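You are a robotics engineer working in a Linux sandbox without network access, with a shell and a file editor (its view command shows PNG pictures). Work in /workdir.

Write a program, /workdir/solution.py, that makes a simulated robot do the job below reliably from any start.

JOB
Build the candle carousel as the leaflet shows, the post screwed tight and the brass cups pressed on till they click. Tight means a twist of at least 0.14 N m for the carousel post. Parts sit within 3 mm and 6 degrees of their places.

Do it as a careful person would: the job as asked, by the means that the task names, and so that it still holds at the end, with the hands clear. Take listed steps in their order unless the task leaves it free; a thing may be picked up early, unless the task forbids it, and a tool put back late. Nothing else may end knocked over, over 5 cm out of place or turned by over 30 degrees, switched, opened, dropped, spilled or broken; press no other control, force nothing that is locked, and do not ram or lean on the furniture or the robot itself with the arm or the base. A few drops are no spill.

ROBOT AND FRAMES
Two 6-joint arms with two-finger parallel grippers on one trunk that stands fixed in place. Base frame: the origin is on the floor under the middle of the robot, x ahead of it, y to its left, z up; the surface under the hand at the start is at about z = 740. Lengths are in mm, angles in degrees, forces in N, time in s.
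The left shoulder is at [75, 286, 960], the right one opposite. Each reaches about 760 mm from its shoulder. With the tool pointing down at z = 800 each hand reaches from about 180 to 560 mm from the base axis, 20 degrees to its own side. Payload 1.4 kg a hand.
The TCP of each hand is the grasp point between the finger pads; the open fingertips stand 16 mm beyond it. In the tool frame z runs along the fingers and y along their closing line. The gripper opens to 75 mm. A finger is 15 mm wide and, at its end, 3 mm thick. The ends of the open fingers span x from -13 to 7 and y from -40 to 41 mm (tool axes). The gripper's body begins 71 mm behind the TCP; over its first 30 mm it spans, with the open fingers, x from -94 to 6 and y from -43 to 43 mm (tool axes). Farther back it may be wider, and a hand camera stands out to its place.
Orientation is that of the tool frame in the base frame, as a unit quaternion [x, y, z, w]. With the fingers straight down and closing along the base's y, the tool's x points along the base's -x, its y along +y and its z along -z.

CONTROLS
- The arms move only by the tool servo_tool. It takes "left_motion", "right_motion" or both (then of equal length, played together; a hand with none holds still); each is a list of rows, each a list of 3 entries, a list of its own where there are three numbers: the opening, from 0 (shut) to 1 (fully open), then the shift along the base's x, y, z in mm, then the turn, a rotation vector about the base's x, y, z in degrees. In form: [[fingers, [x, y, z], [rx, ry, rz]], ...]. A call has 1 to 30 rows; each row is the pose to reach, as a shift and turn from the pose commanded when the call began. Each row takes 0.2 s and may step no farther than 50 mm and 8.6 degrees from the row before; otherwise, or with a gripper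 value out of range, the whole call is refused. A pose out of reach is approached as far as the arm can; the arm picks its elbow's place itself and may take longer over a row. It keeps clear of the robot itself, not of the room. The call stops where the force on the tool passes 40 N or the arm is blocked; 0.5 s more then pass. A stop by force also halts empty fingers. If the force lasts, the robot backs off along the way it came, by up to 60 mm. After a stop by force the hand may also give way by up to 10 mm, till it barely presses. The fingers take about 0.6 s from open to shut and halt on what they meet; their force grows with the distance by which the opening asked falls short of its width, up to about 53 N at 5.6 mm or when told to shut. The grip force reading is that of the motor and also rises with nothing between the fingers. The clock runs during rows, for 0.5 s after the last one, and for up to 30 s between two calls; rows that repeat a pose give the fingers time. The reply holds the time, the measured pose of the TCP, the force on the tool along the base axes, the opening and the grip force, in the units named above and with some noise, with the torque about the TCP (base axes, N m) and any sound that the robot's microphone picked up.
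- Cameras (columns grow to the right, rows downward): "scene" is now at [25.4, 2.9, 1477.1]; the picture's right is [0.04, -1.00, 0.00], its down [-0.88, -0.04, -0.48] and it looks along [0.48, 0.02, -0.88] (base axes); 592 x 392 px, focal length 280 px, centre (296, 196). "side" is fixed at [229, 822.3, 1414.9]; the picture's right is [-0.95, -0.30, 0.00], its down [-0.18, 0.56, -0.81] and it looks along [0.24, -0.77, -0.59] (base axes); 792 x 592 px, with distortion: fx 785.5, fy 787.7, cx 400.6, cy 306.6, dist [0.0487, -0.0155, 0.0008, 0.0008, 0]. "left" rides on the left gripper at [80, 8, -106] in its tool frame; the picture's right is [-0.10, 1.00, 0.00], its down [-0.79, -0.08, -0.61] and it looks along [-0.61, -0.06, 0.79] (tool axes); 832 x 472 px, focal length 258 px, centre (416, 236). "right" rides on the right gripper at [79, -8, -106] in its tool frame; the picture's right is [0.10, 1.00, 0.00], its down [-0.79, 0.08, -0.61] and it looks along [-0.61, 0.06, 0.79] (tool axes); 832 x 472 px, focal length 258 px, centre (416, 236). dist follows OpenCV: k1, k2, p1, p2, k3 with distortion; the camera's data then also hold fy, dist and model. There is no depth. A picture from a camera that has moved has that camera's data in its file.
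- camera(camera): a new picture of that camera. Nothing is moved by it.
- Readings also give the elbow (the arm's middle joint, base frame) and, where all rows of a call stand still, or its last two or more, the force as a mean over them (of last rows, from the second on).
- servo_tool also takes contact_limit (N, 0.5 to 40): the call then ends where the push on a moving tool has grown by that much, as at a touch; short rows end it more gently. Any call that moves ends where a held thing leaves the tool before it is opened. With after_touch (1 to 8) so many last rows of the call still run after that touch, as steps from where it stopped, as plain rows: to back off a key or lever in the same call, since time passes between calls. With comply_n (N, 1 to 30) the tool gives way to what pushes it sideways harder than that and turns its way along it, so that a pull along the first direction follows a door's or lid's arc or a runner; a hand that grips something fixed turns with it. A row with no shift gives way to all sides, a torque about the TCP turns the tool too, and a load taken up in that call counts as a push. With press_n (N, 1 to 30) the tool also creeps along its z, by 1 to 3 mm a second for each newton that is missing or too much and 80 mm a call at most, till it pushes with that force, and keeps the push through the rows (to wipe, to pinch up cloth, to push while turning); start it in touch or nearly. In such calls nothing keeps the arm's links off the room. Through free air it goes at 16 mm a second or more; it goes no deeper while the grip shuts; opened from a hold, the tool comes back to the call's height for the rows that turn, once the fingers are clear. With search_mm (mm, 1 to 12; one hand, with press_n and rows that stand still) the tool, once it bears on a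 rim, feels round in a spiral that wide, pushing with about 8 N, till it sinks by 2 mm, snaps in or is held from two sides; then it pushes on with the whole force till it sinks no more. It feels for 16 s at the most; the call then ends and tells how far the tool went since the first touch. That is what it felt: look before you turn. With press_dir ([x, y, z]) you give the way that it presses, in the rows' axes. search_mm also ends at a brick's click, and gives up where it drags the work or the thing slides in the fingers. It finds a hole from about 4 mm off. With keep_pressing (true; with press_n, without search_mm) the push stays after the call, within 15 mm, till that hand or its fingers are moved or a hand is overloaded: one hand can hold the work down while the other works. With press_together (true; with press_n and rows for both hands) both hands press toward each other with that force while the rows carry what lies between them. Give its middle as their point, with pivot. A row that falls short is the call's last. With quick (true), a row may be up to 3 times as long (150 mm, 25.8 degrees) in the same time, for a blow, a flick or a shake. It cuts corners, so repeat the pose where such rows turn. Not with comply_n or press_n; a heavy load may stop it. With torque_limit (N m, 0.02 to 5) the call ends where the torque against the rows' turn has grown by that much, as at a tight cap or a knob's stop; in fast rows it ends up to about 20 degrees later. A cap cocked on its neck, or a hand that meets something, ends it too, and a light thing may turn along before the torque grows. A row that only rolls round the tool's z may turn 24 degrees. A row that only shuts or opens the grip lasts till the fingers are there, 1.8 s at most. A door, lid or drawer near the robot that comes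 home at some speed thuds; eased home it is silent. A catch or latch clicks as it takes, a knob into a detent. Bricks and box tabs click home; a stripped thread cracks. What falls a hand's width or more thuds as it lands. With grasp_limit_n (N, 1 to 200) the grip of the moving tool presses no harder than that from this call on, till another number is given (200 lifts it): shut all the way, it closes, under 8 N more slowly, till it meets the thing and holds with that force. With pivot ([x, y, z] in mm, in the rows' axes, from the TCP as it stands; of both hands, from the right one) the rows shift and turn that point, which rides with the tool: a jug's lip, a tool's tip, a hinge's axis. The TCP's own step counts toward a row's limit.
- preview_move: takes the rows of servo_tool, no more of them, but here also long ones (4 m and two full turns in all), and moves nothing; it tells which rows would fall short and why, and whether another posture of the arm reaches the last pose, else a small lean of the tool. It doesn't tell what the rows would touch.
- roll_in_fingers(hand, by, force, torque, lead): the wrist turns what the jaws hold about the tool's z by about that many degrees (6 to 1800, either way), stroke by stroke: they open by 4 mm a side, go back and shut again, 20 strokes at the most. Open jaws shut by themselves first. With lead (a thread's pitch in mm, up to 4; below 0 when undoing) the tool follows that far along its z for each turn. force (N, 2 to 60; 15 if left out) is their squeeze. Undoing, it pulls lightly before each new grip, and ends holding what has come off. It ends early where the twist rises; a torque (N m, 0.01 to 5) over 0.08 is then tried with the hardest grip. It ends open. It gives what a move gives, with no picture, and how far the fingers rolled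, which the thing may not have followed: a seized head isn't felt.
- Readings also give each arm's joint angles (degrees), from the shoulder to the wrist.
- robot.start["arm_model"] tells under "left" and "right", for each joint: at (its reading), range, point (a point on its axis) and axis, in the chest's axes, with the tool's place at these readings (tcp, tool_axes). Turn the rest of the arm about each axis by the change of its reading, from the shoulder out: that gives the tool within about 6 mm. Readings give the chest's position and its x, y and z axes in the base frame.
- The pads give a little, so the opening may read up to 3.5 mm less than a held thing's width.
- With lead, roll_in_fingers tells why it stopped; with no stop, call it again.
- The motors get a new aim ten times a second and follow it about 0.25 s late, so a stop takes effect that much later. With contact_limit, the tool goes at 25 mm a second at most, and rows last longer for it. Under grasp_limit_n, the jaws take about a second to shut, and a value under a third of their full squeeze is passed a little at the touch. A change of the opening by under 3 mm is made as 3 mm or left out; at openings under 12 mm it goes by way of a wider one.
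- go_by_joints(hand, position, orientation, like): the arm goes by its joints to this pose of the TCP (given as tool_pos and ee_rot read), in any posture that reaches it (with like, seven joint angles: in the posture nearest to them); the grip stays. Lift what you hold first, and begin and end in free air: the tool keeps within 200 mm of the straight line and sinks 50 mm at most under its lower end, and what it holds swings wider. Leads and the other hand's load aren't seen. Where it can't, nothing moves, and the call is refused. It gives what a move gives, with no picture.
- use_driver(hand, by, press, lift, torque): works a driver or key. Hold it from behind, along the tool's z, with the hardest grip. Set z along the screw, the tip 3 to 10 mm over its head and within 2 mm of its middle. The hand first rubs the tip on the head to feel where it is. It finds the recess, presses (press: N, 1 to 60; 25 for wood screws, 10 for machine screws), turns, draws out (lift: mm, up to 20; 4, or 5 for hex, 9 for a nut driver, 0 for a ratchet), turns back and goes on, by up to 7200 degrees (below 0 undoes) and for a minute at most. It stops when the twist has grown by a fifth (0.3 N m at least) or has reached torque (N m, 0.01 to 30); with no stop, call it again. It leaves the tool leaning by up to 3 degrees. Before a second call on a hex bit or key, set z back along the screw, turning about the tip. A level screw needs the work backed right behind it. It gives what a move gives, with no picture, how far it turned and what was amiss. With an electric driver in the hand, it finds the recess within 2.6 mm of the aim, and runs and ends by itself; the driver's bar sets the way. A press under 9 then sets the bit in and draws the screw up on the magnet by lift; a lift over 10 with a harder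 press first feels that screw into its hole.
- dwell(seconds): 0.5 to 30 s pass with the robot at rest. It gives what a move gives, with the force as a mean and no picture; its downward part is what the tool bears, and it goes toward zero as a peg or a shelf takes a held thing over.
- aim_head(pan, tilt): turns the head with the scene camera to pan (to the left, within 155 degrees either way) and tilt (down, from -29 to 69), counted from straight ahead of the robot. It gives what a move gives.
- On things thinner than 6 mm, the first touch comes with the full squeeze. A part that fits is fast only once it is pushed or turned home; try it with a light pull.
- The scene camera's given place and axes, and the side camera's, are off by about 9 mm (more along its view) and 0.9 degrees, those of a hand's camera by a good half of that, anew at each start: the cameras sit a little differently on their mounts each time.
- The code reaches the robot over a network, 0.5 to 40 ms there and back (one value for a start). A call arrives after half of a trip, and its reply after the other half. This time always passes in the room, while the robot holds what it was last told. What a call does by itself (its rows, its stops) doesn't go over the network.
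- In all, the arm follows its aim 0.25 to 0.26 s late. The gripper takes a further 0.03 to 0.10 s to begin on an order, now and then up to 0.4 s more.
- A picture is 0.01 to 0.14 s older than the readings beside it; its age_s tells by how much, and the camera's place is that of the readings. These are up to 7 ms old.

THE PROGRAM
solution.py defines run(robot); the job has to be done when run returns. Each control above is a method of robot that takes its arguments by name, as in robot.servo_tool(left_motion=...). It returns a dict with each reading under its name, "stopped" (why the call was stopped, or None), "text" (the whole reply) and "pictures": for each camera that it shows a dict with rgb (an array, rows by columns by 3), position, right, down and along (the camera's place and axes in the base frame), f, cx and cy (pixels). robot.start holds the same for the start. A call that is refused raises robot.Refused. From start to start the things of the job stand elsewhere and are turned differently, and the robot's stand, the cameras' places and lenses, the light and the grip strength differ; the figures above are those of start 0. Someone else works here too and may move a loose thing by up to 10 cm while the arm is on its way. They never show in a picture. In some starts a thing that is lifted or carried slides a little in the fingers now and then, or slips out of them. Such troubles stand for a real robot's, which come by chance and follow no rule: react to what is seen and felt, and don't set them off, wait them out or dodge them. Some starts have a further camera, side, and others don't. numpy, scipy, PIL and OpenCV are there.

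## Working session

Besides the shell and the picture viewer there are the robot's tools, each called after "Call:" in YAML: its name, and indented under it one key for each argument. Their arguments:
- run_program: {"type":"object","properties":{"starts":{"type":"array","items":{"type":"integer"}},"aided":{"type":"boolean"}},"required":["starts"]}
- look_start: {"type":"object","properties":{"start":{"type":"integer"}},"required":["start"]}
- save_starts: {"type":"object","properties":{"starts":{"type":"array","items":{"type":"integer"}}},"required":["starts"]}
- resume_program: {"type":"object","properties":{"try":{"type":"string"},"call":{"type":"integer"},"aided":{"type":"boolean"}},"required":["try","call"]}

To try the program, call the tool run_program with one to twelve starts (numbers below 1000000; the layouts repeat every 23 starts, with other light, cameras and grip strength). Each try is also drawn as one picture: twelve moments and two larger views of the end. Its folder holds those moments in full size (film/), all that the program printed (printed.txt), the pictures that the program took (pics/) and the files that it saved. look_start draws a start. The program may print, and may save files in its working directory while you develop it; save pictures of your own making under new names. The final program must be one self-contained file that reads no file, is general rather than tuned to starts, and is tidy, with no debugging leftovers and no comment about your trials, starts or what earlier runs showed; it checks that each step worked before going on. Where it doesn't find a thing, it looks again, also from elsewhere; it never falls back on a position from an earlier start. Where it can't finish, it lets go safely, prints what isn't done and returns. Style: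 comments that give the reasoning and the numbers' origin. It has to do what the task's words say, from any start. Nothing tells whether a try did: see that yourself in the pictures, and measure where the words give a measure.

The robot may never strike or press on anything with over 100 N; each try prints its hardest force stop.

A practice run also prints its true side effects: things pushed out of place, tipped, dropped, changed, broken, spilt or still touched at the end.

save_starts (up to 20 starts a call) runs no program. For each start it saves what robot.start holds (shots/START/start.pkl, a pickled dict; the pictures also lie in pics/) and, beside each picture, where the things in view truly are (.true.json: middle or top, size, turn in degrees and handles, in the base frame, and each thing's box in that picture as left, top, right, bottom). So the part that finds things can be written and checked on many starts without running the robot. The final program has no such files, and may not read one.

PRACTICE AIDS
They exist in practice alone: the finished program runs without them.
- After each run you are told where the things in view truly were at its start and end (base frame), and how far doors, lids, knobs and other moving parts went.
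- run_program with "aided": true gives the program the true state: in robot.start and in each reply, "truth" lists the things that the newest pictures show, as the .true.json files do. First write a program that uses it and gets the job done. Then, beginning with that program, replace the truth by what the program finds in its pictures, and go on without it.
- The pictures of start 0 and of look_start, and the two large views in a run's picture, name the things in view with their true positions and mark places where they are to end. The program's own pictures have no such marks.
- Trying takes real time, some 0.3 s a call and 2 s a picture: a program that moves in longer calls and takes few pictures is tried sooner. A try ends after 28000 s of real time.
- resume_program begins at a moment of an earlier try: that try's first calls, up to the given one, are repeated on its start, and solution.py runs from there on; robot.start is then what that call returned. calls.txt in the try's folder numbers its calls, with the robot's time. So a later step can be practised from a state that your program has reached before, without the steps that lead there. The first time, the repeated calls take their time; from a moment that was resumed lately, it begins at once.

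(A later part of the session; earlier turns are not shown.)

```bash
cd /workdir; cat src/i_bench.py
```

```text
# ---------------------------------------------------------------------------------------------
# Looking over the table and moving about it
# ---------------------------------------------------------------------------------------------

# TCP, yaw and pitch from which the left camera sees its half of the table and the middle, each
# place from several sides. The right arm mirrors them.
TABLE_VIEWS = [((260, 380, 965), 0, -8), ((260, 170, 965), 0, -8), ((290, 20, 945), -70, 0),
               ((470, 100, 940), -25, 10), ((500, 330, 940), 0, 10), ((430, 400, 940), -80, 0),
               ((380, 100, 940), 55, 0)]
PARKED = ((230, 430, 980), 25, 5)


def view_posture(arm, view):
    position, yaw, pitch = view
    pose = tool_pose(np.multiply(position, [1, arm.side, 1]), yaw * arm.side, pitch)
    return bent(inverse(arm.side, pose)[0])


def views_of(arm, point, count, height=935):
    """Postures, as unlike each other as can be, in which the camera sees a point well."""
    poses = []
    for yaw, pitch, roll, across, up in itertools.product(
            range(-120, 121, 20), (0, 15, 30), (-25, 0, 25), (-0.6, 0, 0.6), (0.25, 0.5)):
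        pose = tool_pose([0, 0, height], yaw, pitch, roll)
        eye = pose @ arm.mount
        ray = unit(eye[:3, :3] @ [across, -up, 1])
        pose[:2, 3] = point[:2] - (eye[:3, 3] + ray * (TABLE + 20 - eye[2, 3]) / ray[2])[:2]
        if ray[2] < -0.6 and 270 < pose[0, 3] < 560 and pose[1, 3] * arm.side > -150:
            poses.append(pose)
    postures, slack = inverse(arm.side, np.reshape(poses, (-1, 4, 4)))
    postures, weight = postures[slack > 8], np.array([1, 1, 1, 1, 1, 0.4])
    if len(postures) <= count:
        return list(postures)
    chosen = [np.abs((postures - postures.mean(0)) * weight).sum(1).argmax()]
    while len(chosen) < count:
        chosen.append(norm((postures[:, None] - postures[chosen]) * weight).min(1).argmax())
    return sorted(postures[chosen], key=lambda posture: -posture[5])


def cover(shot, shape, poses):
    """For each pose, how well a shape covers its colour in a picture, from -1 to 1."""
    def share(points):
        uv = shot.project(ride(poses, points))
        seen = sample(shot.hidden, uv) == 0
        return (shot.colour(shape.colour, uv) * seen).sum(1) / (seen.sum(1) + 1)

    return share(shape.core) - share(shape.halo)


def best_overlap(shot, shape, poses):
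    return poses[cover(shot, shape, poses).argmax()]


def hang(arm, part):
    """How far the fingers, or the part in them, reach below the TCP."""
    lowest = apply(arm.pose @ part.held, part.shape.corners)[:, 2].min() if part else np.inf
    return max(16, arm.pose[2, 3] - lowest)


ROTOR = ("hub", "vane")


class Bench:
    """The two arms, and what is known of the table."""

    def __init__(self, robot):
        self.arms = [Arm(robot, name) for name in ("left", "right")]
        self.base = shift([0, 0, TABLE])
        self.clutter, self.bare = np.zeros((0, 3)), None
        self.parts = []
        self.fallen = set()  # the kinds of which a part may have fallen
        self.busy = list(self.arms)  # those that are not parked

    def built(self, name=None):
        return [p for p in self.parts if p.seat and name in (None, p.kind.name)]

    def loose(self, name):
        return [p for p in self.parts if not p.seat and p.kind.name == name]

    def held(self):
        return [arm.load for arm in self.arms if arm.load]

    def free_seats(self, name):
        bearer, homes = FITS[name][:2]
        taken = [(part.seat.bearer, part.seat.number) for part in self.built(name)]
        return [Seat(self, name, b, k) for b in (self.built(bearer) if bearer else [None])
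                for k in range(len(homes)) if (b, k) not in taken]

    def ways(self, name):
        return list(itertools.product(self.arms, GRASPS[name]))

    def room(self, *without, rotor=False):
        without += tuple(self.held())
        return Room(self.clutter, self.base, [p for p in self.parts if p not in without], rotor)

    def on(self, bearer):
        return bearer.pose if bearer else self.base

    def set_base(self, pose):
        self.base = pose
        for part in sorted(self.built(), key=lambda part: list(KINDS).index(part.kind.name)):
            part.pose = self.on(part.seat.bearer) @ part.home

    def park(self, arm):
        if arm in self.busy:
            self.go(arm, view_posture(arm, PARKED), over=170)
            self.busy.remove(arm)
            arm.rest(always=True)

    def go(self, arm, posture, over=95):
        load = arm.load and apply(arm.load.held, arm.load.shape.skin[:150])
        stopped = arm.follow(route(arm, posture, self.room(), load, over))
        if stopped:
            raise Trouble(f"the {arm.name} arm was stopped on its way: {stopped}")
        arm.rest(always=norm(gap(arm.aim, arm.reading)[:2]) > 10)

    def travel(self, arm, posture, over=95):
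        """Only one arm at a time is over the table, so they never meet."""
        for other in self.arms:
            if other is not arm:
                self.park(other)
        if arm not in self.busy:
            self.busy.append(arm)
        self.go(arm, posture, over)

    def pictures(self, arm, postures):
        shots = []
        for posture in postures:
            lowest = TABLE + (229 if self.built("hub") else 170) + hang(arm, arm.load)
            # Up here the wrist trails its aim by some degrees, and the aim has to be in reach.
            self.travel(arm, np.minimum(raised(arm, posture, lowest)[-1], HIGHEST - 6), over=170)
            shots.append(arm.look())
            if arm.load:
                shots[-1].hidden[shots[-1].mask(arm.load.shape, arm.pose @ arm.load.held, 12) > 0] = 1
        return shots

    def overview(self, arm, round_):
        """One hand's pictures of the table, each round from somewhat different places."""
        aside = np.array([*polar(min(15 * round_, 45), 137 * round_), 0])
        return self.pictures(arm, [view_posture(arm, (position + aside, yaw, pitch))
                                   for position, yaw, pitch in TABLE_VIEWS])

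    def first_look(self, round_):
        """Calibrates both arms and surveys the table."""
        shots = []
        for arm in self.arms:
            arm.errors, arm.mounts = Arm.TYPICAL, []
            own = self.overview(arm, round_)
            find_mount(arm, own)
            shots += [arm.place(shot) for shot in own]
            shots += self.pictures(arm, views_of(arm, spot_base(shots)[:3, 3], 5 + round_ % 3))
        self.base = calibrate(self.arms, shots)
        self.survey(shots, round_)

    def overviews(self, round_):
        return [shot for arm in sorted(self.arms, key=lambda arm: arm not in self.busy)
                for shot in self.overview(arm, round_)]

    def look_again(self, round_):
        shots = self.overviews(round_)
        self.find_base(shots)
        self.survey(shots, round_)

    def survey(self, shots, round_):
        """Takes stock; if a part is missing, once more with pictures from elsewhere added."""
        self.take_stock(shots)
        if len(self.parts) < sum(kind.count for kind in KINDS.values()):
            self.take_stock(shots + self.overviews(round_ + 4))

    def group(self, bearer=None):
        """The base, or a part on it, with all that it bears; the rotor turns by itself.

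        Of a vane only the bar counts, since the play of its slot moves the blade by millimetres.
        """
        others = [(VANE.sunk(13, 27) if part.shape is VANE else part.showing,
                   inv(self.on(bearer)) @ part.pose) for part in self.built()
                  if (part.seat.bearer is bearer if bearer else part.kind.name not in ROTOR)]
        if bearer:
            return Group(SLOTTED_HUB if bearer.shape is HUB else bearer.shape, others)
        taken = [cup.seat.number for cup in self.built("cup")]
        return Group(BASE, others + [(PIN, shift([*pin, 20])) for k, pin in enumerate(PINS)
                                     if k not in taken])

    def find_base(self, shots):
        """Finds the base with all that is built on it, wherever it has been put."""
        spot = spot_base(shots)
        middle = spot[:3, 3] + 20 * Z
        shots = sorted((s for s in shots if s.sees(s.project([middle]))[0]),
                       key=lambda s: norm(s.eye[:3, 3] - middle))[:5]
        group = self.group()
        spot = Fit(shots, RIM, spot, [20, 20, 0.5, 0.1, 0.1, 0.1], (16, 11, 7, 5, 3)).pose
        turns = np.arange(-180, 180, 2)
        poses = np.array([spot @ turn((heading(self.base[:, 0]) + a) * Z) for a in turns])
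        # Of turns that look alike, the least is taken.
        merit = sum(cover(shot, shape, poses @ at) for shot in shots for shape, at in group.others)
        fit = Fit(shots, group, poses[(merit - np.abs(turns) / 180 * len(shots) / 2).argmax()],
                  [5, 5, 0.5, 0.1, 0.1, 4])
        # The pictures disagree by a pixel or two, and in some the rotor hides most of the base.
        if all(Fit([shot], group, fit.pose, [3, 3, 3, 1, 1, 1], (4, 3, 2)).share < 0.4
               for shot in shots):
            raise Trouble("the base is not in sight")
        self.set_base(fit.pose)
        for hub in self.built("hub"):
            group = self.group(hub)
            poses = np.array([hub.pose @ turn(a * Z) for a in turns])
            merit = sum(cover(shot, shape, poses @ at) for shot in shots for shape, at in group.others)
            start = poses[(merit - np.abs(turns) / 180 * len(shots) / 2).argmax()]
            start = start if group.others else best_turn(shots, SLOTTED_HUB, start, 60)
            pose = Fit(shots, group, start, [1, 1, 1, 1, 1, 4]).pose
            hub.home = inv(hub.seat.bearer.pose) @ pose
            self.set_base(self.base)

    def take_stock(self, shots):
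        """Finds all loose parts and everything that is in the way."""
        self.find_parts(Survey(shots))
        self.clutter, self.bare = map_clutter(shots, [(BASE, self.base)] + [
            (p.shape, p.pose) for p in self.parts if p not in self.held()])

    def find_parts(self, survey):
        for part in self.built():
            # Empty seats score under -0.3; a part in the rotor's shade may score as low as -0.1.
            bearer, least = part.seat.bearer, 0 if part.kind.name in ROTOR else -0.45
            if (bearer and not bearer.seat or survey.presence(part.shape, part.pose) < least
                    or survey.askew(part.shape, part.pose) is not part.pose):
                print(f"a {part.kind.name} has left its seat")
                part.seat = None
                self.fallen.add(part.kind.name)
        old, self.parts = self.parts, self.built() + self.held()
        for name, kind in KINDS.items():
            missing = kind.count - sum(part.kind is kind for part in self.parts)
            found = survey.find(kind, self.base, [part.pose for part in self.built(name)],
                                [seat.pose for seat in self.free_seats(name)],
                                name in self.fallen) if missing else []
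            for pose in found[:missing]:
                self.parts.append(Part(kind, pose))
                for other in old:
                    if other.kind is kind and overlap(kind, pose, other.pose):
                        self.parts[-1].failures = other.failures
```

```bash
cd /workdir; cat src/j_handle.py
```

```text
# ---------------------------------------------------------------------------------------------
# Taking and putting
# ---------------------------------------------------------------------------------------------

def spun_like(kind, pose, other):
    """A round part's pose, turned about its own axis to match another."""
    return pose @ turn(heading((inv(pose) @ other)[:, 0]) * Z) if kind.round else pose


def rack_follows(part, low, high):
    """Whether the wood round a lifted part has kept its place in the picture, not on the table."""
    def wood(shot, view):
        seen = shot.hidden + shot.mask(part.shape, shot.tool @ part.held, 4) == 0
        layers = np.dstack([np.maximum(shot.colour("brown"), shot.colour("beech")), seen])
        return view.flat(layers, TABLE + 20, part.pose[:2, 3] - 60, (120, 120), 1)

    maps = np.array([wood(low, low), wood(high, low), wood(high, high)])
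    follows, stays = (np.abs(maps[1:] - maps[0])[..., 0] * maps[..., 1].min(0)).sum((1, 2))
    return follows < 0.7 * stays


class Hands(Bench):
    def hover(self, arm, tool, wanted):
        """The posture that far out from a tool pose, or as far as the arm has reach and room."""
        tools = np.array([lifted(tool, d) for d in np.arange(0, wanted + 1, 5.0)])
        postures, slack = arm.solve(tools)
        free = self.room().behind_fingers(arm, postures, arm.opening)
        good = (slack > 1) & (free > min(free[0], 8) - 3)
        return postures[max(np.argmin(np.r_[good, False]) - 1, 0)]

    def in_front(self, shot, part):
        """Where other parts hide a part in a picture."""
        def depths(other):
            return apply(inv(shot.eye) @ other.pose, other.shape.corners)[:, 2]

        return sum((shot.mask(other.shape, other.pose, 3) for other in self.parts
                    if depths(other).max() > 20 and depths(other).mean() < depths(part).mean() - 15),
                   np.zeros_like(shot.hidden))

    def sight(self, shot, part, wide):
        """Updates a loose part's pose from a close picture; a `wide` search also finds it if it
        has been nudged or has tipped over."""
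        kind, covered = part.kind, [self.in_front(shot, part)]

        def fit_from(start, spread, reaches):
            lean = 0.3 if kind.round and abs(start[2, 2]) > 0.98 else 4
            return Fit([shot], part.showing, start, [spread, spread, 1.5, lean, lean, spread + 1],
                       reaches, covered=covered)

        fit = fit_from(part.pose, 3, (6, 4, 3, 2))
        if fit.count < 25:
            return  # it is hidden from here, so what was seen before has to do
        if fit.share < (0.9 if wide else 0.6):
            about = apply(part.pose, part.shape.middle)
            tipped = [kind.resting(up, heading(part.pose[:, 0]), about[:2])
                      for up, _ in kind.rests[:min(kind.usual, 2)]
                      if wide and angle_between(up, part.pose[2, :3]) > 20]
            nudges = np.array([twist([x, y, 0, 0, 0, yaw], about) for x in range(-15, 16, 3)
                               for y in range(-15, 16, 3) for yaw in range(-16, 17, 4)])
            for pose, margin in zip([part.pose, *tipped], (0, 0.1, 0.1)):
                other = fit_from(best_overlap(shot, part.shape, nudges @ pose), 6, (8, 5, 3, 2, 2))
                fit = other if other.share > fit.share + margin else fit
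        if fit.share < 0.45:
            self.fallen |= {kind.name} if kind.round else set()
            raise Trouble(f"a {kind.name} is not where it was")
        part.pose = right_way_round(kind, [shot], fit.pose)

    def take(self, leg):
        """Picks a part up; returns False if it lies so differently that a new plan is needed."""
        arm, part, grasp = leg.arm, leg.part, leg.grasp
        before, tool = part.pose, inv(part.pose) @ leg.take

        def as_planned(wide):
            self.sight(arm.look(), part, wide)
            part.pose = spun_like(part.kind, part.pose, before)
            change = norm(gap(part.pose @ tool, leg.take).reshape(2, 3))
            return (change < (15 if wide else 25)).all() and arm.solve(part.pose @ tool)[1] > -2

        def check_free(goal, within):
            if norm(gap(goal, arm.pose)[:3]) > within:
                raise Trouble(f"something keeps the fingers from a {part.kind.name}")

        arm.opening = grasp.opening
        self.travel(arm, bent(self.hover(arm, leg.take, 75)))
        if not as_planned(True):
            return False
        arm.follow([self.hover(arm, part.pose @ tool, 60)])
        arm.move(lifted(part.pose @ tool, 14), contact_limit=20)
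        if not as_planned(False):
            self.back_out(arm)
            return False
        arm.settle(lifted(part.pose @ tool, 14), (1.5, 1.5, 4))
        check_free(lifted(part.pose @ tool, 14), 9)
        if not arm.lean(gap(part.pose @ tool, arm.pose)[:3], rows=5, contact_limit=20):
            arm.settle(part.pose @ tool, (1.2, 1.2, 1.5))
        check_free(part.pose @ tool, 6)
        arm.grip(0, 15 if grasp.loose else 30)
        if abs(arm.width - grasp.width) > 4 + 2 * grasp.loose or arm.width < 1:
            raise Trouble(f"the fingers closed to {arm.width:.1f} mm on a {part.kind.name}")
        # The pads centre the part and square it; only what lies along them stays as it was.
        offset = gap(inv(arm.pose) @ part.pose, inv(tool), apply(tool, PAD))
        part.held = twist(offset * [1, 0, 1, 0, 1, 0], PAD) @ grasp.squaring @ inv(tool)
        part.gripped = part.hung = part.held
        arm.load, arm.load_width, part.choice = part, arm.width, leg.choice
        self.lift(leg)
        return True

    def lift(self, leg):
        """A part may wedge in its rack and take it along; then both are put back."""
        arm, start, lead = leg.arm, leg.arm.pose, leg.arm.lead
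        if not leg.part.kind.in_rack(leg.part.pose):
            arm.move(shift(30 * Z) @ start)
            return
        shots = []
        for step in (22, 16):
            arm.move(shift(step * Z) @ arm.pose)
            shots.append(arm.look())
        if rack_follows(leg.part, *shots):
            arm.follow(arm.solve(straight(arm.pose, start))[0] + lead, 0.15)
            self.let_go(leg)
            raise Trouble(f"the rack came along with a {leg.part.kind.name}")

    def feel_held(self, shot, part, sunk=-1, loose=False):
        """Updates how the part lies in the fingers, in which it may have slid.

        One picture hardly tells how far away it is. So each fit starts anew from how it was
        gripped, and errors along the line of sight don't add up. Once its foot is out of sight,
        the fit starts from how it hung before that.
        """
        prior, shape = shot.tool @ (part.hung if sunk > 0 else part.gripped), part.shape.sunk(sunk)
        fit = Fit([shot], shape, prior, [0.8, 0.5, 0.8, 0.7, 2, 0.7], (5, 3, 2, 2),
                  shot.tool @ part.held, shot.tool)
        if fit.share < 0.85:
            slips = [twist([x, 0, z, 0, pitch, 0], PAD) for x in range(-6, 7, 2)
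                     for z in range(-4, 11, 2) for pitch in range(-24, 25, 4)]
            if loose:
                slips += [turn([roll, pitch, yaw], PAD) for roll in range(-30, 31, 6)
                          for pitch in range(-24, 25, 4) for yaw in range(-16, 17, 4)]
            slid = best_overlap(shot, shape, shot.tool @ np.array(slips) @ part.held)
            spread = [3, 2, 4, 12, 8, 8] if loose else [3, 0.5, 4, 1, 6, 1]
            other = max((Fit([shot], shape, prior, spread, start=start, axes=shot.tool)
                         for start in (slid, fit.pose)), key=lambda fit: fit.share)
            # A freer fit always does somewhat better; a true slide mends most of what is amiss.
            if other.share > fit.share + 0.07 + 0.4 * (1 - fit.share):
                fit, part.gripped = other, inv(shot.tool) @ other.pose
        part.held = inv(shot.tool) @ fit.pose
        if sunk <= 0:
            part.hung = part.held

    def find_seat(self, shot, bearer, wide):
        """Updates the base and the part that bears a seat."""
        load = shot.arm.load
        held = (shot.mask(load.shape, shot.tool @ load.held, 1) if load
                else np.zeros(shot.hidden.shape, np.uint8))
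        rotor = sum(shot.mask(p.shape, p.pose, 2) for p in self.built("hub") + self.built("vane"))
        fit = Fit([shot], self.group(), self.base, [2, 2, 2, 0.3, 0.3, 1], (4, 3, 2),
                  covered=[held + rotor])
        if wide or fit.share < 0.62:
            fit = max(fit, Fit([shot], self.group(), self.base, [5, 5, 3, 0.5, 0.5, 3],
                               (16, 11, 7, 4, 3, 2), covered=[held + rotor]),
                      key=lambda fit: fit.share)
        if fit.count > 40:  # a hand that leans over the rotor doesn't have the base in view
            if fit.share < 0.4:
                raise Trouble("the base is not where it was")
            self.set_base(fit.pose)
        if bearer:
            # The hub spins on its spindle, and rocks on it by about 3 degrees.
            spins = bearer.shape is HUB
            spread = [2, 2, 1.5, 2, 2, 5] if spins else [0.7, 0.7, 0.5, 0.5, 0.5, 0.1]
            prior = spun_like(bearer.kind, bearer.seat.pose, bearer.pose)
            fits = [Fit([shot], self.group(bearer), start, spread, (5, 3, 2), covered=[held])
                    for start in [prior] + spins * [best_turn([shot], SLOTTED_HUB, prior, 60)]]
            fit = max(fits, key=lambda fit: fit.share)
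            if fit.share < 0.35 and fit.count > 20:  # the hub may hide all of the post
                raise Trouble(f"the {bearer.kind.name} is not where it was")
            bearer.home = inv(self.on(bearer.seat.bearer)) @ fit.pose
            self.set_base(self.base)

    def target(self, leg, height):
        """The tool pose in which the held part is that far above its goal."""
        part = leg.part
        goal = leg.seat.pose if leg.seat else leg.goal
        return shift(height * Z) @ spun_like(part.kind, goal, leg.put @ part.held) @ inv(part.held)

    def miss(self, leg):
        """How far the held part is from its home."""
        return (leg.arm.pose @ leg.part.held - leg.seat.pose)[:3, 3]

    def observe(self, leg, wide=False):
        """A new picture of part and seat; returns how far the part is from its home."""
        shot = leg.arm.look()
        sunk = leg.seat.hides - (shot.tool @ leg.part.held - leg.seat.pose)[2, 3]
        self.feel_held(shot, leg.part, sunk + 1 if sunk > 2 and leg.seat.hides > 0 else -1)
        self.find_seat(shot, leg.seat.bearer, wide)
        return self.miss(leg)

    def let_go(self, leg):
        arm = leg.arm
        arm.grip(min(leg.grasp.width + 10, 75))
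        self.back_out(arm)

    def back_out(self, arm, distance=40):
        start = arm.pose
        arm.move(arm.tool(self.hover(arm, start, distance)), 0.3)
        if norm(gap(arm.pose, start)[:3]) > 15:
            arm.rest()

    def set_down(self, leg):
        arm, part = leg.arm, leg.part
        self.travel(arm, self.hover(arm, self.target(leg, 0), 35))
        self.feel_held(arm.look(), part)
        arm.move(self.target(leg, 10))
        lead = arm.lead
        arm.lean(gap(self.target(leg, -7), arm.pose)[2] * Z, rows=6)
        arm.relax(lead)
        part.pose = shift((arm.pose @ part.held - leg.goal)[:3, 3] * [1, 1, 0]) @ leg.rest
        self.let_go(leg)

    def slide_in(self, leg, miss, aside):
        """Lowers the part onto its seat and nudges it till it is in; returns whether it is.

        Friction makes a move miss by about a mm, which is more than the chamfers forgive. So
        the part may land on the rim, and is then slid towards the hole, barely pushing. The hub
        would spin away under a sliding vane, so that is lifted and put down anew instead.
        """
        arm, seat = leg.arm, leg.seat
        lag = gap(arm.aim, arm.reading)[:3]
        free_lag = lag[2]
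        way, down = np.r_[aside - miss[:2], 0], (miss[2] - seat.depth + 2.5) * Z
        arm.lean(way - down / 3, way - down)
        pushed_at = np.inf
        for step in range(8):
            miss = self.miss(leg)
            if step % 3 == 2 or miss[2] < seat.inside or seat.spins:
                miss = self.observe(leg)
            if miss[2] < seat.inside:
                return True
            deepest_lag = free_lag - (13 if miss[2] > seat.depth + 4 else 7)
            if miss[2] > seat.depth + 1:  # still in the air, held up by the joints' friction
                lag[2] = np.clip(gap(arm.aim, arm.reading)[2], deepest_lag, lag[2])
            push = gap(arm.aim, arm.reading)[:3] - lag
            way = np.r_[aside - miss[:2] + polar(0.8 * (step > 2), 137 * step), 0]
            if miss[2] < min(seat.depth - 3.2, pushed_at - 0.7):
                pushed_at = miss[2]
                arm.lean(-5 * Z - push * [0.5, 0.5, 1])
                continue
            pushed_at = np.inf
            if miss[2] > seat.depth + 1 and lag[2] > deepest_lag and norm(way) < 1.5:
                arm.lean(0.6 * way - 3 * Z)
            elif seat.spins:
                arm.lean(12 * Z + 0.6 * way, 0.6 * way - np.clip(2.5 + push[2], -2, 3) * Z)
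            else:
                # It takes a lead of 1.5 mm to break the friction of the joints and the rim.
                ahead = max(push @ unit(way), 0) * (step > 0) + norm(way) / 2 + 1.5
                arm.lean(min(ahead, 8) * unit(way) - 2 * Z - push)
        return self.miss(leg)[2] < seat.inside and self.observe(leg)[2] < seat.inside

    def approach(self, leg):
        """Brings the held part over its seat; returns whether it still lies in the fingers as
        planned. If it has slid up, the fingertips might land on the base before it is home."""
        arm, part = leg.arm, leg.part
        self.travel(arm, bent(self.hover(arm, self.target(leg, 0), leg.seat.depth + 35)))
        self.observe(leg, True)
        slid = gap(part.held, leg.held, apply(inv(leg.held), PAD))
        return norm(slid[:3]) < 3 and norm(slid[3:]) < 10

    def insert(self, leg):
        """Brings the held part home in its seat, and stops pushing.

        What the pictures leave open lies along the line of sight. If the part comes to rest on
        the rim, the height that it seems to have there tells by how much they are off.
        """
        arm, seat = leg.arm, leg.seat
        farther = seat.bias
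        for spread in np.copysign(1.3, seat.bias) * np.array([0, 0, 1, -1, 2, -2]):
            arm.move(self.target(leg, seat.depth + 8), 0.3)
            miss = self.observe(leg)
            lead, snaps = arm.lead, arm.snaps
            sight = (seat.pose - arm.pose @ arm.mount)[:3, 3]
            sight /= norm(sight[:2])
            aside = (farther + spread) * sight[:2]
            home = self.slide_in(leg, miss, aside) and self.press(leg, lead, snaps)
            above = self.miss(leg)[2] - seat.depth
            arm.relax(lead)
            # A cup may snap on as late as this, and lifting it then would lift the base.
            if home or leg.part.shape is CUP and arm.snaps > snaps:
                return
            if 0.7 < above < 3.5:
                farther = max(above / sight[2], -3)
            arm.lean((seat.depth + 20 - self.miss(leg)[2]) * Z, rows=5)
            self.observe(leg, True)
        raise Trouble(f"a {leg.part.kind.name} does not go into its seat")

    def press(self, leg, lead, snaps):
        """Pushes a part home; a cup straight down, harder and harder till it snaps."""
        arm = leg.arm
        if leg.part.kind.name != "cup":
            for _ in range(3):
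                left = self.miss(leg)[2]
                if left < 2 or arm.lean(-min(left + 1, 6) * Z):
                    break
            return self.miss(leg)[2] < 3.5
        arm.grip(0)
        floating, foot = arm.posture + lead, (arm.pose @ leg.part.held)[:3, 3]
        for newtons in range(12, 45, 4):
            stopped = arm.follow([floating + arm.spring(-newtons * Z, foot, arm.posture)], 0.3)
            if stopped == "out of reach" and arm.snaps == snaps:
                stopped = arm.lean(-6 * Z)
            if stopped or arm.snaps > snaps:
                break
        return arm.snaps > snaps
```

```bash
cd /workdir; cat src/k_job.py; cat dev.py
```

```text
# ---------------------------------------------------------------------------------------------
# The job
# ---------------------------------------------------------------------------------------------

PATIENCE = 36  # steps without a further part built in; a step that goes wrong counts thrice


class Builder(Hands):
    def __init__(self, robot):
        super().__init__(robot)
        self.refused = robot.Refused
        self.tight = self.shifted = False
        self.last = None  # the part that was carried last

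    def hemmed_in(self, vane):
        """Whether the finished rotor would be in the way of lifting a loose vane."""
        apart = norm(apply(vane.pose, VANE.corners)[:, :2] - self.base[:2, 3]).min()
        room = self.room(vane, rotor=True)
        return apart < 124 or apart < 260 and stances(
            self.ways("vane"), vane.kind, [vane.pose], room)[0].min() > 2.5

    def plan(self, name):
        """The cheapest next carry; parts are only set down on the way if that is much easier."""
        seats = self.free_seats(name) if name == self.due() else []
        parts = self.held() or self.loose(name)
        if not parts:
            raise Trouble(f"no loose {name} is in sight")
        groups = [parts]
        if name == "vane" and not self.built("vane") and len(parts) > 1:
            groups.insert(0, [vane for vane in parts if self.hemmed_in(vane)])
        for group in filter(None, groups):
            direct = group is parts or len(group) == 1
            leg = min((Leg(self, part, seats, False, direct) for part in group),
                      key=lambda leg: leg.cost)
            # The nearest parts go first, which makes room for setting down the others.
            for part in sorted(group, key=lambda part: part.failures.sum() * 100
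                               + part.pose[0, 3] * (part is not self.last)):
                if leg.cost > 4.5:
                    leg = min(leg, Leg(self, part, seats, True, direct), key=lambda leg: leg.cost)
                if leg.cost < 16:
                    break
            if np.isfinite(leg.cost):
                return leg
        return self.make_room(parts)

    def make_room(self, parts):
        """For parts that find no way to a seat: a carry that takes one of them to a better place,
        or else takes away its nearest loose neighbour."""
        def apart(other):
            return min(norm(other.pose[:2, 3] - part.pose[:2, 3]) for part in parts)

        for other in sorted((p for p in self.parts if not p.seat and p is not self.last), key=apart):
            if apart(other) < 160 and not self.held():
                leg = Leg(self, other, [], True)
                if np.isfinite(leg.cost):
                    return leg
        raise Trouble(f"no hand can bring a {parts[0].kind.name} to its seat")

    def rotor_turn(self):
        """By how much to turn the rotor so that a free slot is easy to reach; 0 if one is."""
        hub, room = self.built("hub")[0], self.room(*self.built("vane"))
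        ways = [(arm, grasp) for arm, grasp in self.ways("vane") if grasp.awkward < 5]
        angles = np.arange(-180, 180, 10)
        poses = [hub.pose @ turn(a * Z) @ seat.home for a in angles for seat in self.free_seats("vane")]
        costs = stances(ways, KINDS["vane"], poses, room, push=5)[0]
        costs = (costs + [grasp.awkward for _, grasp in ways]).reshape(len(angles), -1)
        # The rotor doesn't stop exactly, so the angles next to the chosen one have to do as well.
        safe = np.minimum(ndimage.maximum_filter1d(costs, 3, axis=0, mode="wrap"), costs + 4).min(1)
        best = (safe + np.abs(angles) / 60).argmin()
        return angles[best] * (costs[angles == 0].min() > safe[best] + Leg.EFFORT)

    def turn_rotor(self, angle):
        """Turns the rotor as far that way as a hand can, with a vane between its open fingers."""
        hub, room = self.built("hub")[0], self.room(*self.built("vane"))
        # The fingers go 5 mm, or 10 degrees, before they touch the bar.
        turns = np.array([turn(np.sign(angle) * a * Z) for a in range(0, abs(angle) + 11, 5)])
        options = []
        for arm, vane, grasp in itertools.product(self.arms, self.built("vane"), GRASPS["vane"][:12]):
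            costs = stance_costs(arm, hub.pose @ turns @ vane.seat.home @ grasp.pose, grasp, room)
            count = np.argmax(np.r_[costs, np.inf] > 1.5)
            options.append((count - grasp.cost - grasp.awkward / 8, count, arm, vane, grasp))
        _, count, arm, vane, grasp = max(options, key=lambda option: option[0])
        if count < 4:
            return False
        arm.opening = grasp.opening
        self.travel(arm, self.hover(arm, vane.pose @ grasp.pose, 50))
        for height in (18, 2):
            self.find_seat(arm.look(), hub, True)
            arm.move(shift(height * Z) @ vane.pose @ grasp.pose, 0.3)
        tools = shift(2 * Z) @ hub.pose @ turns[:count] @ vane.seat.home @ grasp.pose
        arm.follow(arm.solve(tools)[0], 0.3)
        hub.home = hub.home @ turns[count - 3]
        self.set_base(self.base)
        self.back_out(arm)
        self.find_seat(arm.look(), hub, True)
        return True

    def base_place(self, middle):
        """A free place from which the base's seats are neither too near nor too far.

        Setting it down misses by up to 8 mm, and the base has to stay within 50 mm of its place.
        """
        wanted = np.clip(np.clip(middle[0], 330, 430) - middle[0], -33, 33)
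        things = np.vstack([self.clutter] + [apply(part.pose, part.shape.skin)
                                             for part in self.parts if not part.seat])
        places = middle + box(wanted * np.array([1, 0.75, 0.5]), (0, -12, 12), (0,))
        return next((place for place in places
                     if abs(wanted) > 25 and norm((things - place)[:, :2]).min() > 110), middle)

    def shift_base(self, arm, way):
        """With open fingers round the post: lifts the base a little and sets it down aside."""
        lead, start = arm.lead, arm.pose
        arm.grip(0, 40)
        arm.lean(18 * Z, rows=5)  # its weight of 4 N and the joints' friction take half of this
        goal = shift(way + (arm.pose - start)[2, 3] * Z) @ start
        arm.move(goal, 0.15)
        arm.settle(goal, (2, 2, 6))
        arm.follow([arm.solve(shift(way - 5 * Z) @ start)[0] + lead], 0.15)
        arm.relax(lead)
        arm.grip(45)
        self.set_base(shift((arm.pose - start)[:3, 3] * [1, 1, 0]) @ self.base)
        self.find_seat(arm.look(), None, True)

    def screw(self, post):
        """Turns the post home, stroke by stroke."""
        spins = np.array([turn(a * Z) for a in range(180, -181, -4)])
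        room, options = self.room(post), []
        for arm, grasp in itertools.product(self.arms, GRASPS["post"][2:8]):
            tools = shift(post.pose[:3, 3]) @ spins @ grasp.pose
            postures, slack = arm.solve(tools)
            good = ((slack > 5) & (arm.solve(lifted(tools, 35))[1] > 0)
                    & (room.clearance(arm, postures, 45) > 10))
            runs, count = ndimage.label(good)
            options += [((runs == k).sum() - 10 * grasp.cost + postures[runs == k, 2].min() / 10,
                         arm, tools[runs == k]) for k in range(1, count + 1)]
        if not options:
            raise Trouble("no hand can turn the post")
        _, arm, tools = max(options, key=lambda option: option[0])
        first, place = post.pose[:3, 3].copy(), self.base_place(self.base[:3, 3])

        def arc(sink=0.0, back=0.0):
            """A stroke round the post; `back` of what the base has drifted is undone on the way."""
            drift = post.pose[:3, 3] - first
            return arm.solve(np.array([shift(drift * [1 - b, 1 - b, 1] - sink * Z) @ tool for b, tool
                                       in zip(np.linspace(0, back, len(tools)), tools)]))[0]

        def thread_left():
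            shot = arm.look()
            self.find_seat(shot, None, True)
            fit = Fit([shot], POST, post.pose, [0.5, 0.5, 3, 0.5, 0.5, 1], (5, 3, 2))
            post.home = shift((inv(self.base) @ fit.pose)[2, 3] * Z)
            self.set_base(self.base)
            return post.home[2, 3] - 20

        arm.opening = 45
        self.travel(arm, self.hover(arm, tools[0], 60))
        thread_left()
        arm.move(arm.tool(arc()[0]))
        left = thread_left()
        for _ in range(30):
            arm.settle(arm.tool(arc()[0]), (1, 1, 3))
            lead = arm.lead
            arm.grip(0, 40)
            # Pushing down keeps the base from sliding or turning along.
            stroke = arc(1, 0.5)
            stroke += arm.spring(-12 * Z, post.pose[:3, 3], stroke)
            arm.follow(stroke[:1], 0.3)
            stopped = arm.follow(stroke, 1.0 if left > 1.3 else 0.6, torque_limit=0.25)
            arm.relax(lead)
            arm.grip(45)
            arm.follow(arc()[:np.abs(arc() - arm.posture).sum(1).argmin() + 1][::-1])
            left = thread_left()
            if stopped and "torque" in stopped and left < 0.8:
                post.home = post.seat.home = shift(20 * Z)
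                self.set_base(self.base)
                way = (place - self.base[:3, 3]) * [1, 1, 0]
                self.tight = self.shifted or norm(way) < 15
                if not self.tight:  # one more stroke follows, to be sure that it has stayed tight
                    self.shifted = True
                    arm.follow(arc()[:len(tools) // 2])
                    self.shift_base(arm, way)
                arm.opening = 75
                return self.back_out(arm, 60)
        raise Trouble("the post does not get tight")

    def carry(self, leg):
        """One carry. If it goes wrong, that way of holding the part counts as worse from now on."""
        arm, part, blame = leg.arm, leg.part, 3
        self.last, fallen = part, self.fallen.copy()
        try:
            if not arm.load and not self.take(leg):
                blame = 1
                return
            self.fallen.add(part.kind.name)
            if leg.grasp.loose:  # the part may have turned in the fingers
                self.feel_held(arm.look(), part, loose=True)
                leg = self.plan(part.kind.name)
            if leg.seat and not self.approach(leg):
                leg = self.plan(part.kind.name)
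                if leg.seat:
                    self.approach(leg)
            if not leg.seat:
                self.set_down(leg)
            elif not self.install(leg):
                return
            blame, self.fallen = 0, fallen
        finally:
            part.failures[leg.choice] += blame

    def install(self, leg):
        arm, part = leg.arm, leg.part
        self.insert(leg)
        part.seat, part.home = leg.seat, leg.seat.home
        if part.kind.name == "vane":
            part.home = part.home @ DROOP
        if part.kind.name == "hub":
            part.home = inv(leg.seat.bearer.pose) @ spun_like(part.kind, leg.seat.pose,
                                                              arm.pose @ part.held)
        self.set_base(self.base)
        self.let_go(leg)
        return self.check(arm.look(), part)

    def check(self, shot, part):
        """Whether a part that has been let go sits at its home; if not, it counts as loose."""
        self.find_seat(shot, part.seat.bearer, False)
        fit = Fit([shot], part.showing, part.pose, [0.5, 0.5, 4, 2, 2, 2], (6, 4, 3, 2))
        off = gap(fit.pose, part.pose)
        if fit.share > 0.35 and off[2] < 2.8 and norm(off[3:5]) < 7:
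            return True
        part.seat, part.pose = None, fit.pose
        if fit.share < 0.6:
            raise Trouble(f"a {part.kind.name} is not in its seat")
        return False

    def retreat(self):
        """Stops pushing, frees fingers that hold no part, and rises out of whatever is near."""
        for arm in self.busy if self.parts else []:
            arm.relax(0)
            if not arm.load and arm.opening == 0:
                arm.grip(min(arm.width + 12, 75))
            self.back_out(arm, 30)

    def due(self):
        """The kind of part whose turn it is; None if all are built in."""
        return next((name for name, kind in KINDS.items() if len(self.built(name)) < kind.count),
                    None)

    def step(self):
        if self.held():
            return self.carry(self.plan(self.held()[0].kind.name))
        if self.built("post") and not self.tight:
            return self.screw(self.built("post")[0])
        if self.due() == "vane" and self.built("vane"):
            angle = self.rotor_turn()
            if angle and self.turn_rotor(angle):
                return None
        return self.carry(self.plan(self.due()))

    def build(self):
        """Works till a last look confirms that all is built, or till it gets no further."""
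        troubles, most, idle, sure = 0, 0, 0, False
        while idle < PATIENCE:
            try:
                if not sure:
                    self.retreat()
                    if self.bare is None:
                        self.first_look(troubles)
                    else:
                        self.look_again(troubles)
                    if not self.due():
                        return
                self.step()
                sure = bool(self.due())
            except (Trouble, self.refused) as trouble:
                print("Trouble:", trouble)
                troubles, idle, sure = troubles + 1, idle + 2, False
            most, idle = (len(self.built()), 0) if len(self.built()) > most else (most, idle + 1)

    def stand_back(self):
        """Sets down what is still held, and takes both hands away."""
        for arm in sorted(self.arms, key=lambda arm: not arm.load):
            try:
                if arm.load:
                    self.retreat()
                    self.set_down(Leg(self, arm.load, [], True))
                self.park(arm)
            except (Trouble, self.refused) as trouble:
                print("Trouble:", trouble)


def run(robot):
    builder = Builder(robot)
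    try:
        builder.build()
    finally:
        builder.stand_back()
    lacking = [f"{kind.count - len(builder.built(name))} x {name}" for name, kind in KINDS.items()
               if len(builder.built(name)) < kind.count] + ["tightening the post"] * (not builder.tight)
    print("Not done: " + ", ".join(lacking) if lacking else "The carousel is built.")
"development only: recording, checkpoints, overlays"
import pickle,os,sys,time,numpy as np,cv2,main
np.set_printoptions(precision=1,suppress=True,linewidth=190)
class Rec:
    def __init__(s,robot,n=0): s.r=robot; s.start=robot.start; s.Refused=robot.Refused; s.n=n; s.log=[]; s.shots=[]; s.marks={}
    def __getattr__(s,name):
        if name.startswith('_'): raise AttributeError(name)
        def call(**k):
            r=getattr(s.r,name)(**k); s.n+=1; s.log.append((s.n,name,k,{a:b for a,b in r.items() if a!='pictures'})); return r
        return call
R=None
def install(robot,n=0):
    global R; R=Rec(robot,n); look=main.Arm.look; init=main.Fit.__init__
    def look2(a):
        s=look(a); s.rec=dict(n=R.n,arm=a.name,eye=s.eye,tool=s.tool,width=s.width,f=s.f,centre=s.centre,fits=[],tag=sys._getframe(1).f_code.co_name); R.shots.append(s.rec); return s
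    def init2(f,shots,shape,prior,*a,**k):
        init(f,shots,shape,prior,*a,**k)
        if len(shots)==1 and hasattr(shots[0],'rec') and shots[0].rec['tag']!='pictures':
            name=[n for n,v in vars(main).items() if isinstance(v,main.Shape) and v.pieces is getattr(shape,'first',shape).pieces and v.mouths is getattr(shape,'first',shape).mouths]; shots[0].rec['fits'].append(dict(shape=name[0] if name else '?',pose=f.pose,prior=prior,share=f.share,count=f.count,doubt=f.doubt))
    main.Arm.look=look2; main.Fit.__init__=init2; return R
class P(pickle.Pickler):
    def persistent_id(s,o):
        if isinstance(o,Rec): return ('robot',)
        if R and o is R.Refused: return ('none',)
        if isinstance(o,main.Kind): return ('kind',o.name)
        if isinstance(o,main.Shape): return ('shape',[n for n,v in vars(main).items() if v is o][0])
        if isinstance(o,main.Shot): return ('none',)
class U(pickle.Unpickler):
    def persistent_load(s,p): return R if p[0]=='robot' else main.KINDS[p[1]] if p[0]=='kind' else getattr(main,p[1]) if p[0]=='shape' else None
def mark(job,label=''):
    for a in job.arms: a.reply={k:v for k,v in a.reply.items() if k!='pictures'}
    with open(f'ck_{R.n}.pkl','wb') as f: P(f).dump(job)
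    R.marks[R.n]=label
def load(path):
    j=U(open(path,'rb')).load(); j.__dict__.setdefault('last',None); j.__dict__.setdefault('shifted',j.__dict__.get('slid',False)); [a.__dict__.setdefault('adrift',False) for a in j.arms]; [p.seat.__dict__.setdefault('bias',0) for p in j.parts if p.seat]; j.__dict__.setdefault('fallen',set()); j.refused=R.Refused if R else None
    for p in j.parts:
        if len(p.failures)!=2*len(main.GRASPS[p.kind.name]): p.failures=np.zeros(2*len(main.GRASPS[p.kind.name]))
    c=j.clutter; tall=c[c[:,2]>740+86]; pts=np.vstack([main.apply(p.pose,p.shape.skin) for p in j.parts if p.kind.name in('vane','candle') and not p.seat]+[np.zeros((1,3))])
    bad=tall[main.cKDTree(pts[:,:2]).query(tall[:,:2])[0]<20]
    if len(bad) and int(path.split('runs/')[1][:3])<36: j.clutter=c[~((main.cKDTree(bad[:,:2]).query(c[:,:2])[0]<1)&(c[:,2]>741))]
    return j
def save(): pickle.dump(dict(log=R.log,shots=R.shots,marks=R.marks),open('dev.pkl','wb'))
def begin(robot,cls):
    "a fresh job, or the checkpoint named in /workdir/resume.txt if this is a resumed try"
    if robot.start.get('clock',0)>0 or 'left_tool_pos' not in robot.start:
        def off(line):
            d,n=line.split(); j=load(f'/workdir/runs/{d}/ck_{n}.pkl'); S=robot.start
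            if 'left_tool_pos' in S: return sum(main.norm(a.reading[:3,3]-S[a.name+'_tool_pos']) for a in j.arms)
            return min(main.norm((a.reading@a.given_mount)[:3,3]-S['pictures'][a.name]['position']) for a in j.arms if a.name in S['pictures'])
        d,n=min(open('/workdir/resume.txt').read().strip().split('\n'),key=off).split()
        install(robot,int(n)); job=load(f'/workdir/runs/{d}/ck_{n}.pkl'); job.__class__=cls; print('resumed',d,n); return job,True
    return cls(install(robot)),False
def trace(*a):
    with open('trace.txt','a') as f: print(*a,file=f)
class Stop(Exception): pass
class J(main.Builder):
  def miss(s,leg):
    m=super().miss(leg); t='%.1f,%.1f,%.1f'%tuple(m[:3]); s.tr.append(t+"'"*(sys._getframe(1).f_code.co_name=='observe')); return m
  def slide_in(s,*a):
    s.tr.append('['); r=super().slide_in(*a); s.tr.append(']'); return r
  def due(s):
    n=super().due()
    if os.path.exists('/workdir/only.txt'):
      n=next(iter([k for k in open('/workdir/only.txt').read().split() if len(s.built(k))<main.KINDS[k].count]),None if s.tight else 'tree')
    return n
  def go(s,arm,posture,over=95):
    D=s.__dict__.setdefault('dropped',[]); want=open('/workdir/drop.txt').read().split() if os.path.exists('/workdir/drop.txt') else []
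    p=arm.load
    if p and D.count(p.kind.name)<want.count(p.kind.name) and main.norm(arm.tool(posture)[:2,3]-s.base[:2,3])<150 and sys._getframe(2).f_code.co_name=='insert' and not getattr(p,'fell',0):
      p.fell=1; D.append(p.kind.name); path=main.route(arm,posture,s.room(),main.apply(p.held,p.shape.skin[:150]),over)
      k=int(len(path)*np.random.default_rng(R.n+int(s.base[0,3]*10)).uniform(.2,.7)); arm.follow(path[:k]); arm.load=None; arm.opening=arm.width+6; arm.follow(path[k:k+20]); raise main.Trouble('TEST drop of a '+p.kind.name)
    return super().go(arm,posture,over)
  def press(s,leg,*a):
    n=R.n; r=super().press(leg,*a); s.tr+=['P%d%s%d'%(R.n-n,' ' if r else '! ',leg.arm.force[2])]*(R.n>n); return r
  def check(s,shot,part):
    p=part.pose
    try: return super().check(shot,part)
    finally: f=shot.rec['fits'][-1]; s.tr.append('chk %s %.2f%s'%(main.gap(f['pose'],f['prior'])[2:5],f['share'],'' if part.seat else ' LOOSE'))
  def turn_rotor(s,a):
    h=s.built('hub')[0]; p=h.pose; r=super().turn_rotor(a); s.tr.append('turn %d %s got %.0f'%(a,r,main.gap(h.pose,p)[5])); return r
  def retreat(s):
    if not getattr(s,'skip',0): super().retreat()
  def look_again(s,r):
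    if r>int(open('/workdir/cap.txt').read()): mark(s); raise Stop
    if not s.__dict__.pop('skip',0): super().look_again(r)
  def take(s,leg):
    try: r=super().take(leg); s.tr+=[] if r else ['REPLAN']; return r
    finally: s.tr.append('w%.1f'%leg.arm.width)
  def step(s):
    mark(s)
    if os.path.exists('/workdir/stop.txt') and eval(open('/workdir/stop.txt').read()): raise Stop
    s.tr=[]; s.t0=time.time(); n=R.n
    try: super().step()
    except Exception as t: s.tr.append('TROUBLE %s'%t); raise
    finally: trace(n,*s.tr)
  def carry(s,leg):
    s.tr+=[leg.part.kind.name,leg.arm.name[0],leg.choice%len(main.GRASPS[leg.part.kind.name]),'%s%.1f %.0fs'%('=' if leg.seat else '>',leg.cost,time.time()-s.t0)]; super().carry(leg)
  def screw(s,post):
    b=s.base; super().screw(post); s.tr+=['screw',main.gap(s.base,b)[[0,1,5]]]
  def take_stock(s,shots):
    super().take_stock(shots); trace(R.n,'stock',s.base[:2,3],*['%s%d'%(n[:2],len(s.loose(n))) for n in main.KINDS],[(p.kind.name,round(main.tilt(p.pose))) for p in s.parts if p.kind.round and main.tilt(p.pose)>10])
def go(robot,until=None):
    import traceback
    job,resumed=begin(robot,J)
    try:
        job.skip=resumed; job.build(); mark(job); job.stand_back(); print('built',[len(job.built(k)) for k in main.KINDS])
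    except Stop: print('stopped',[len(job.built(k)) for k in main.KINDS])
    except Exception: print(traceback.format_exc()[-700:])
    finally: save()
```

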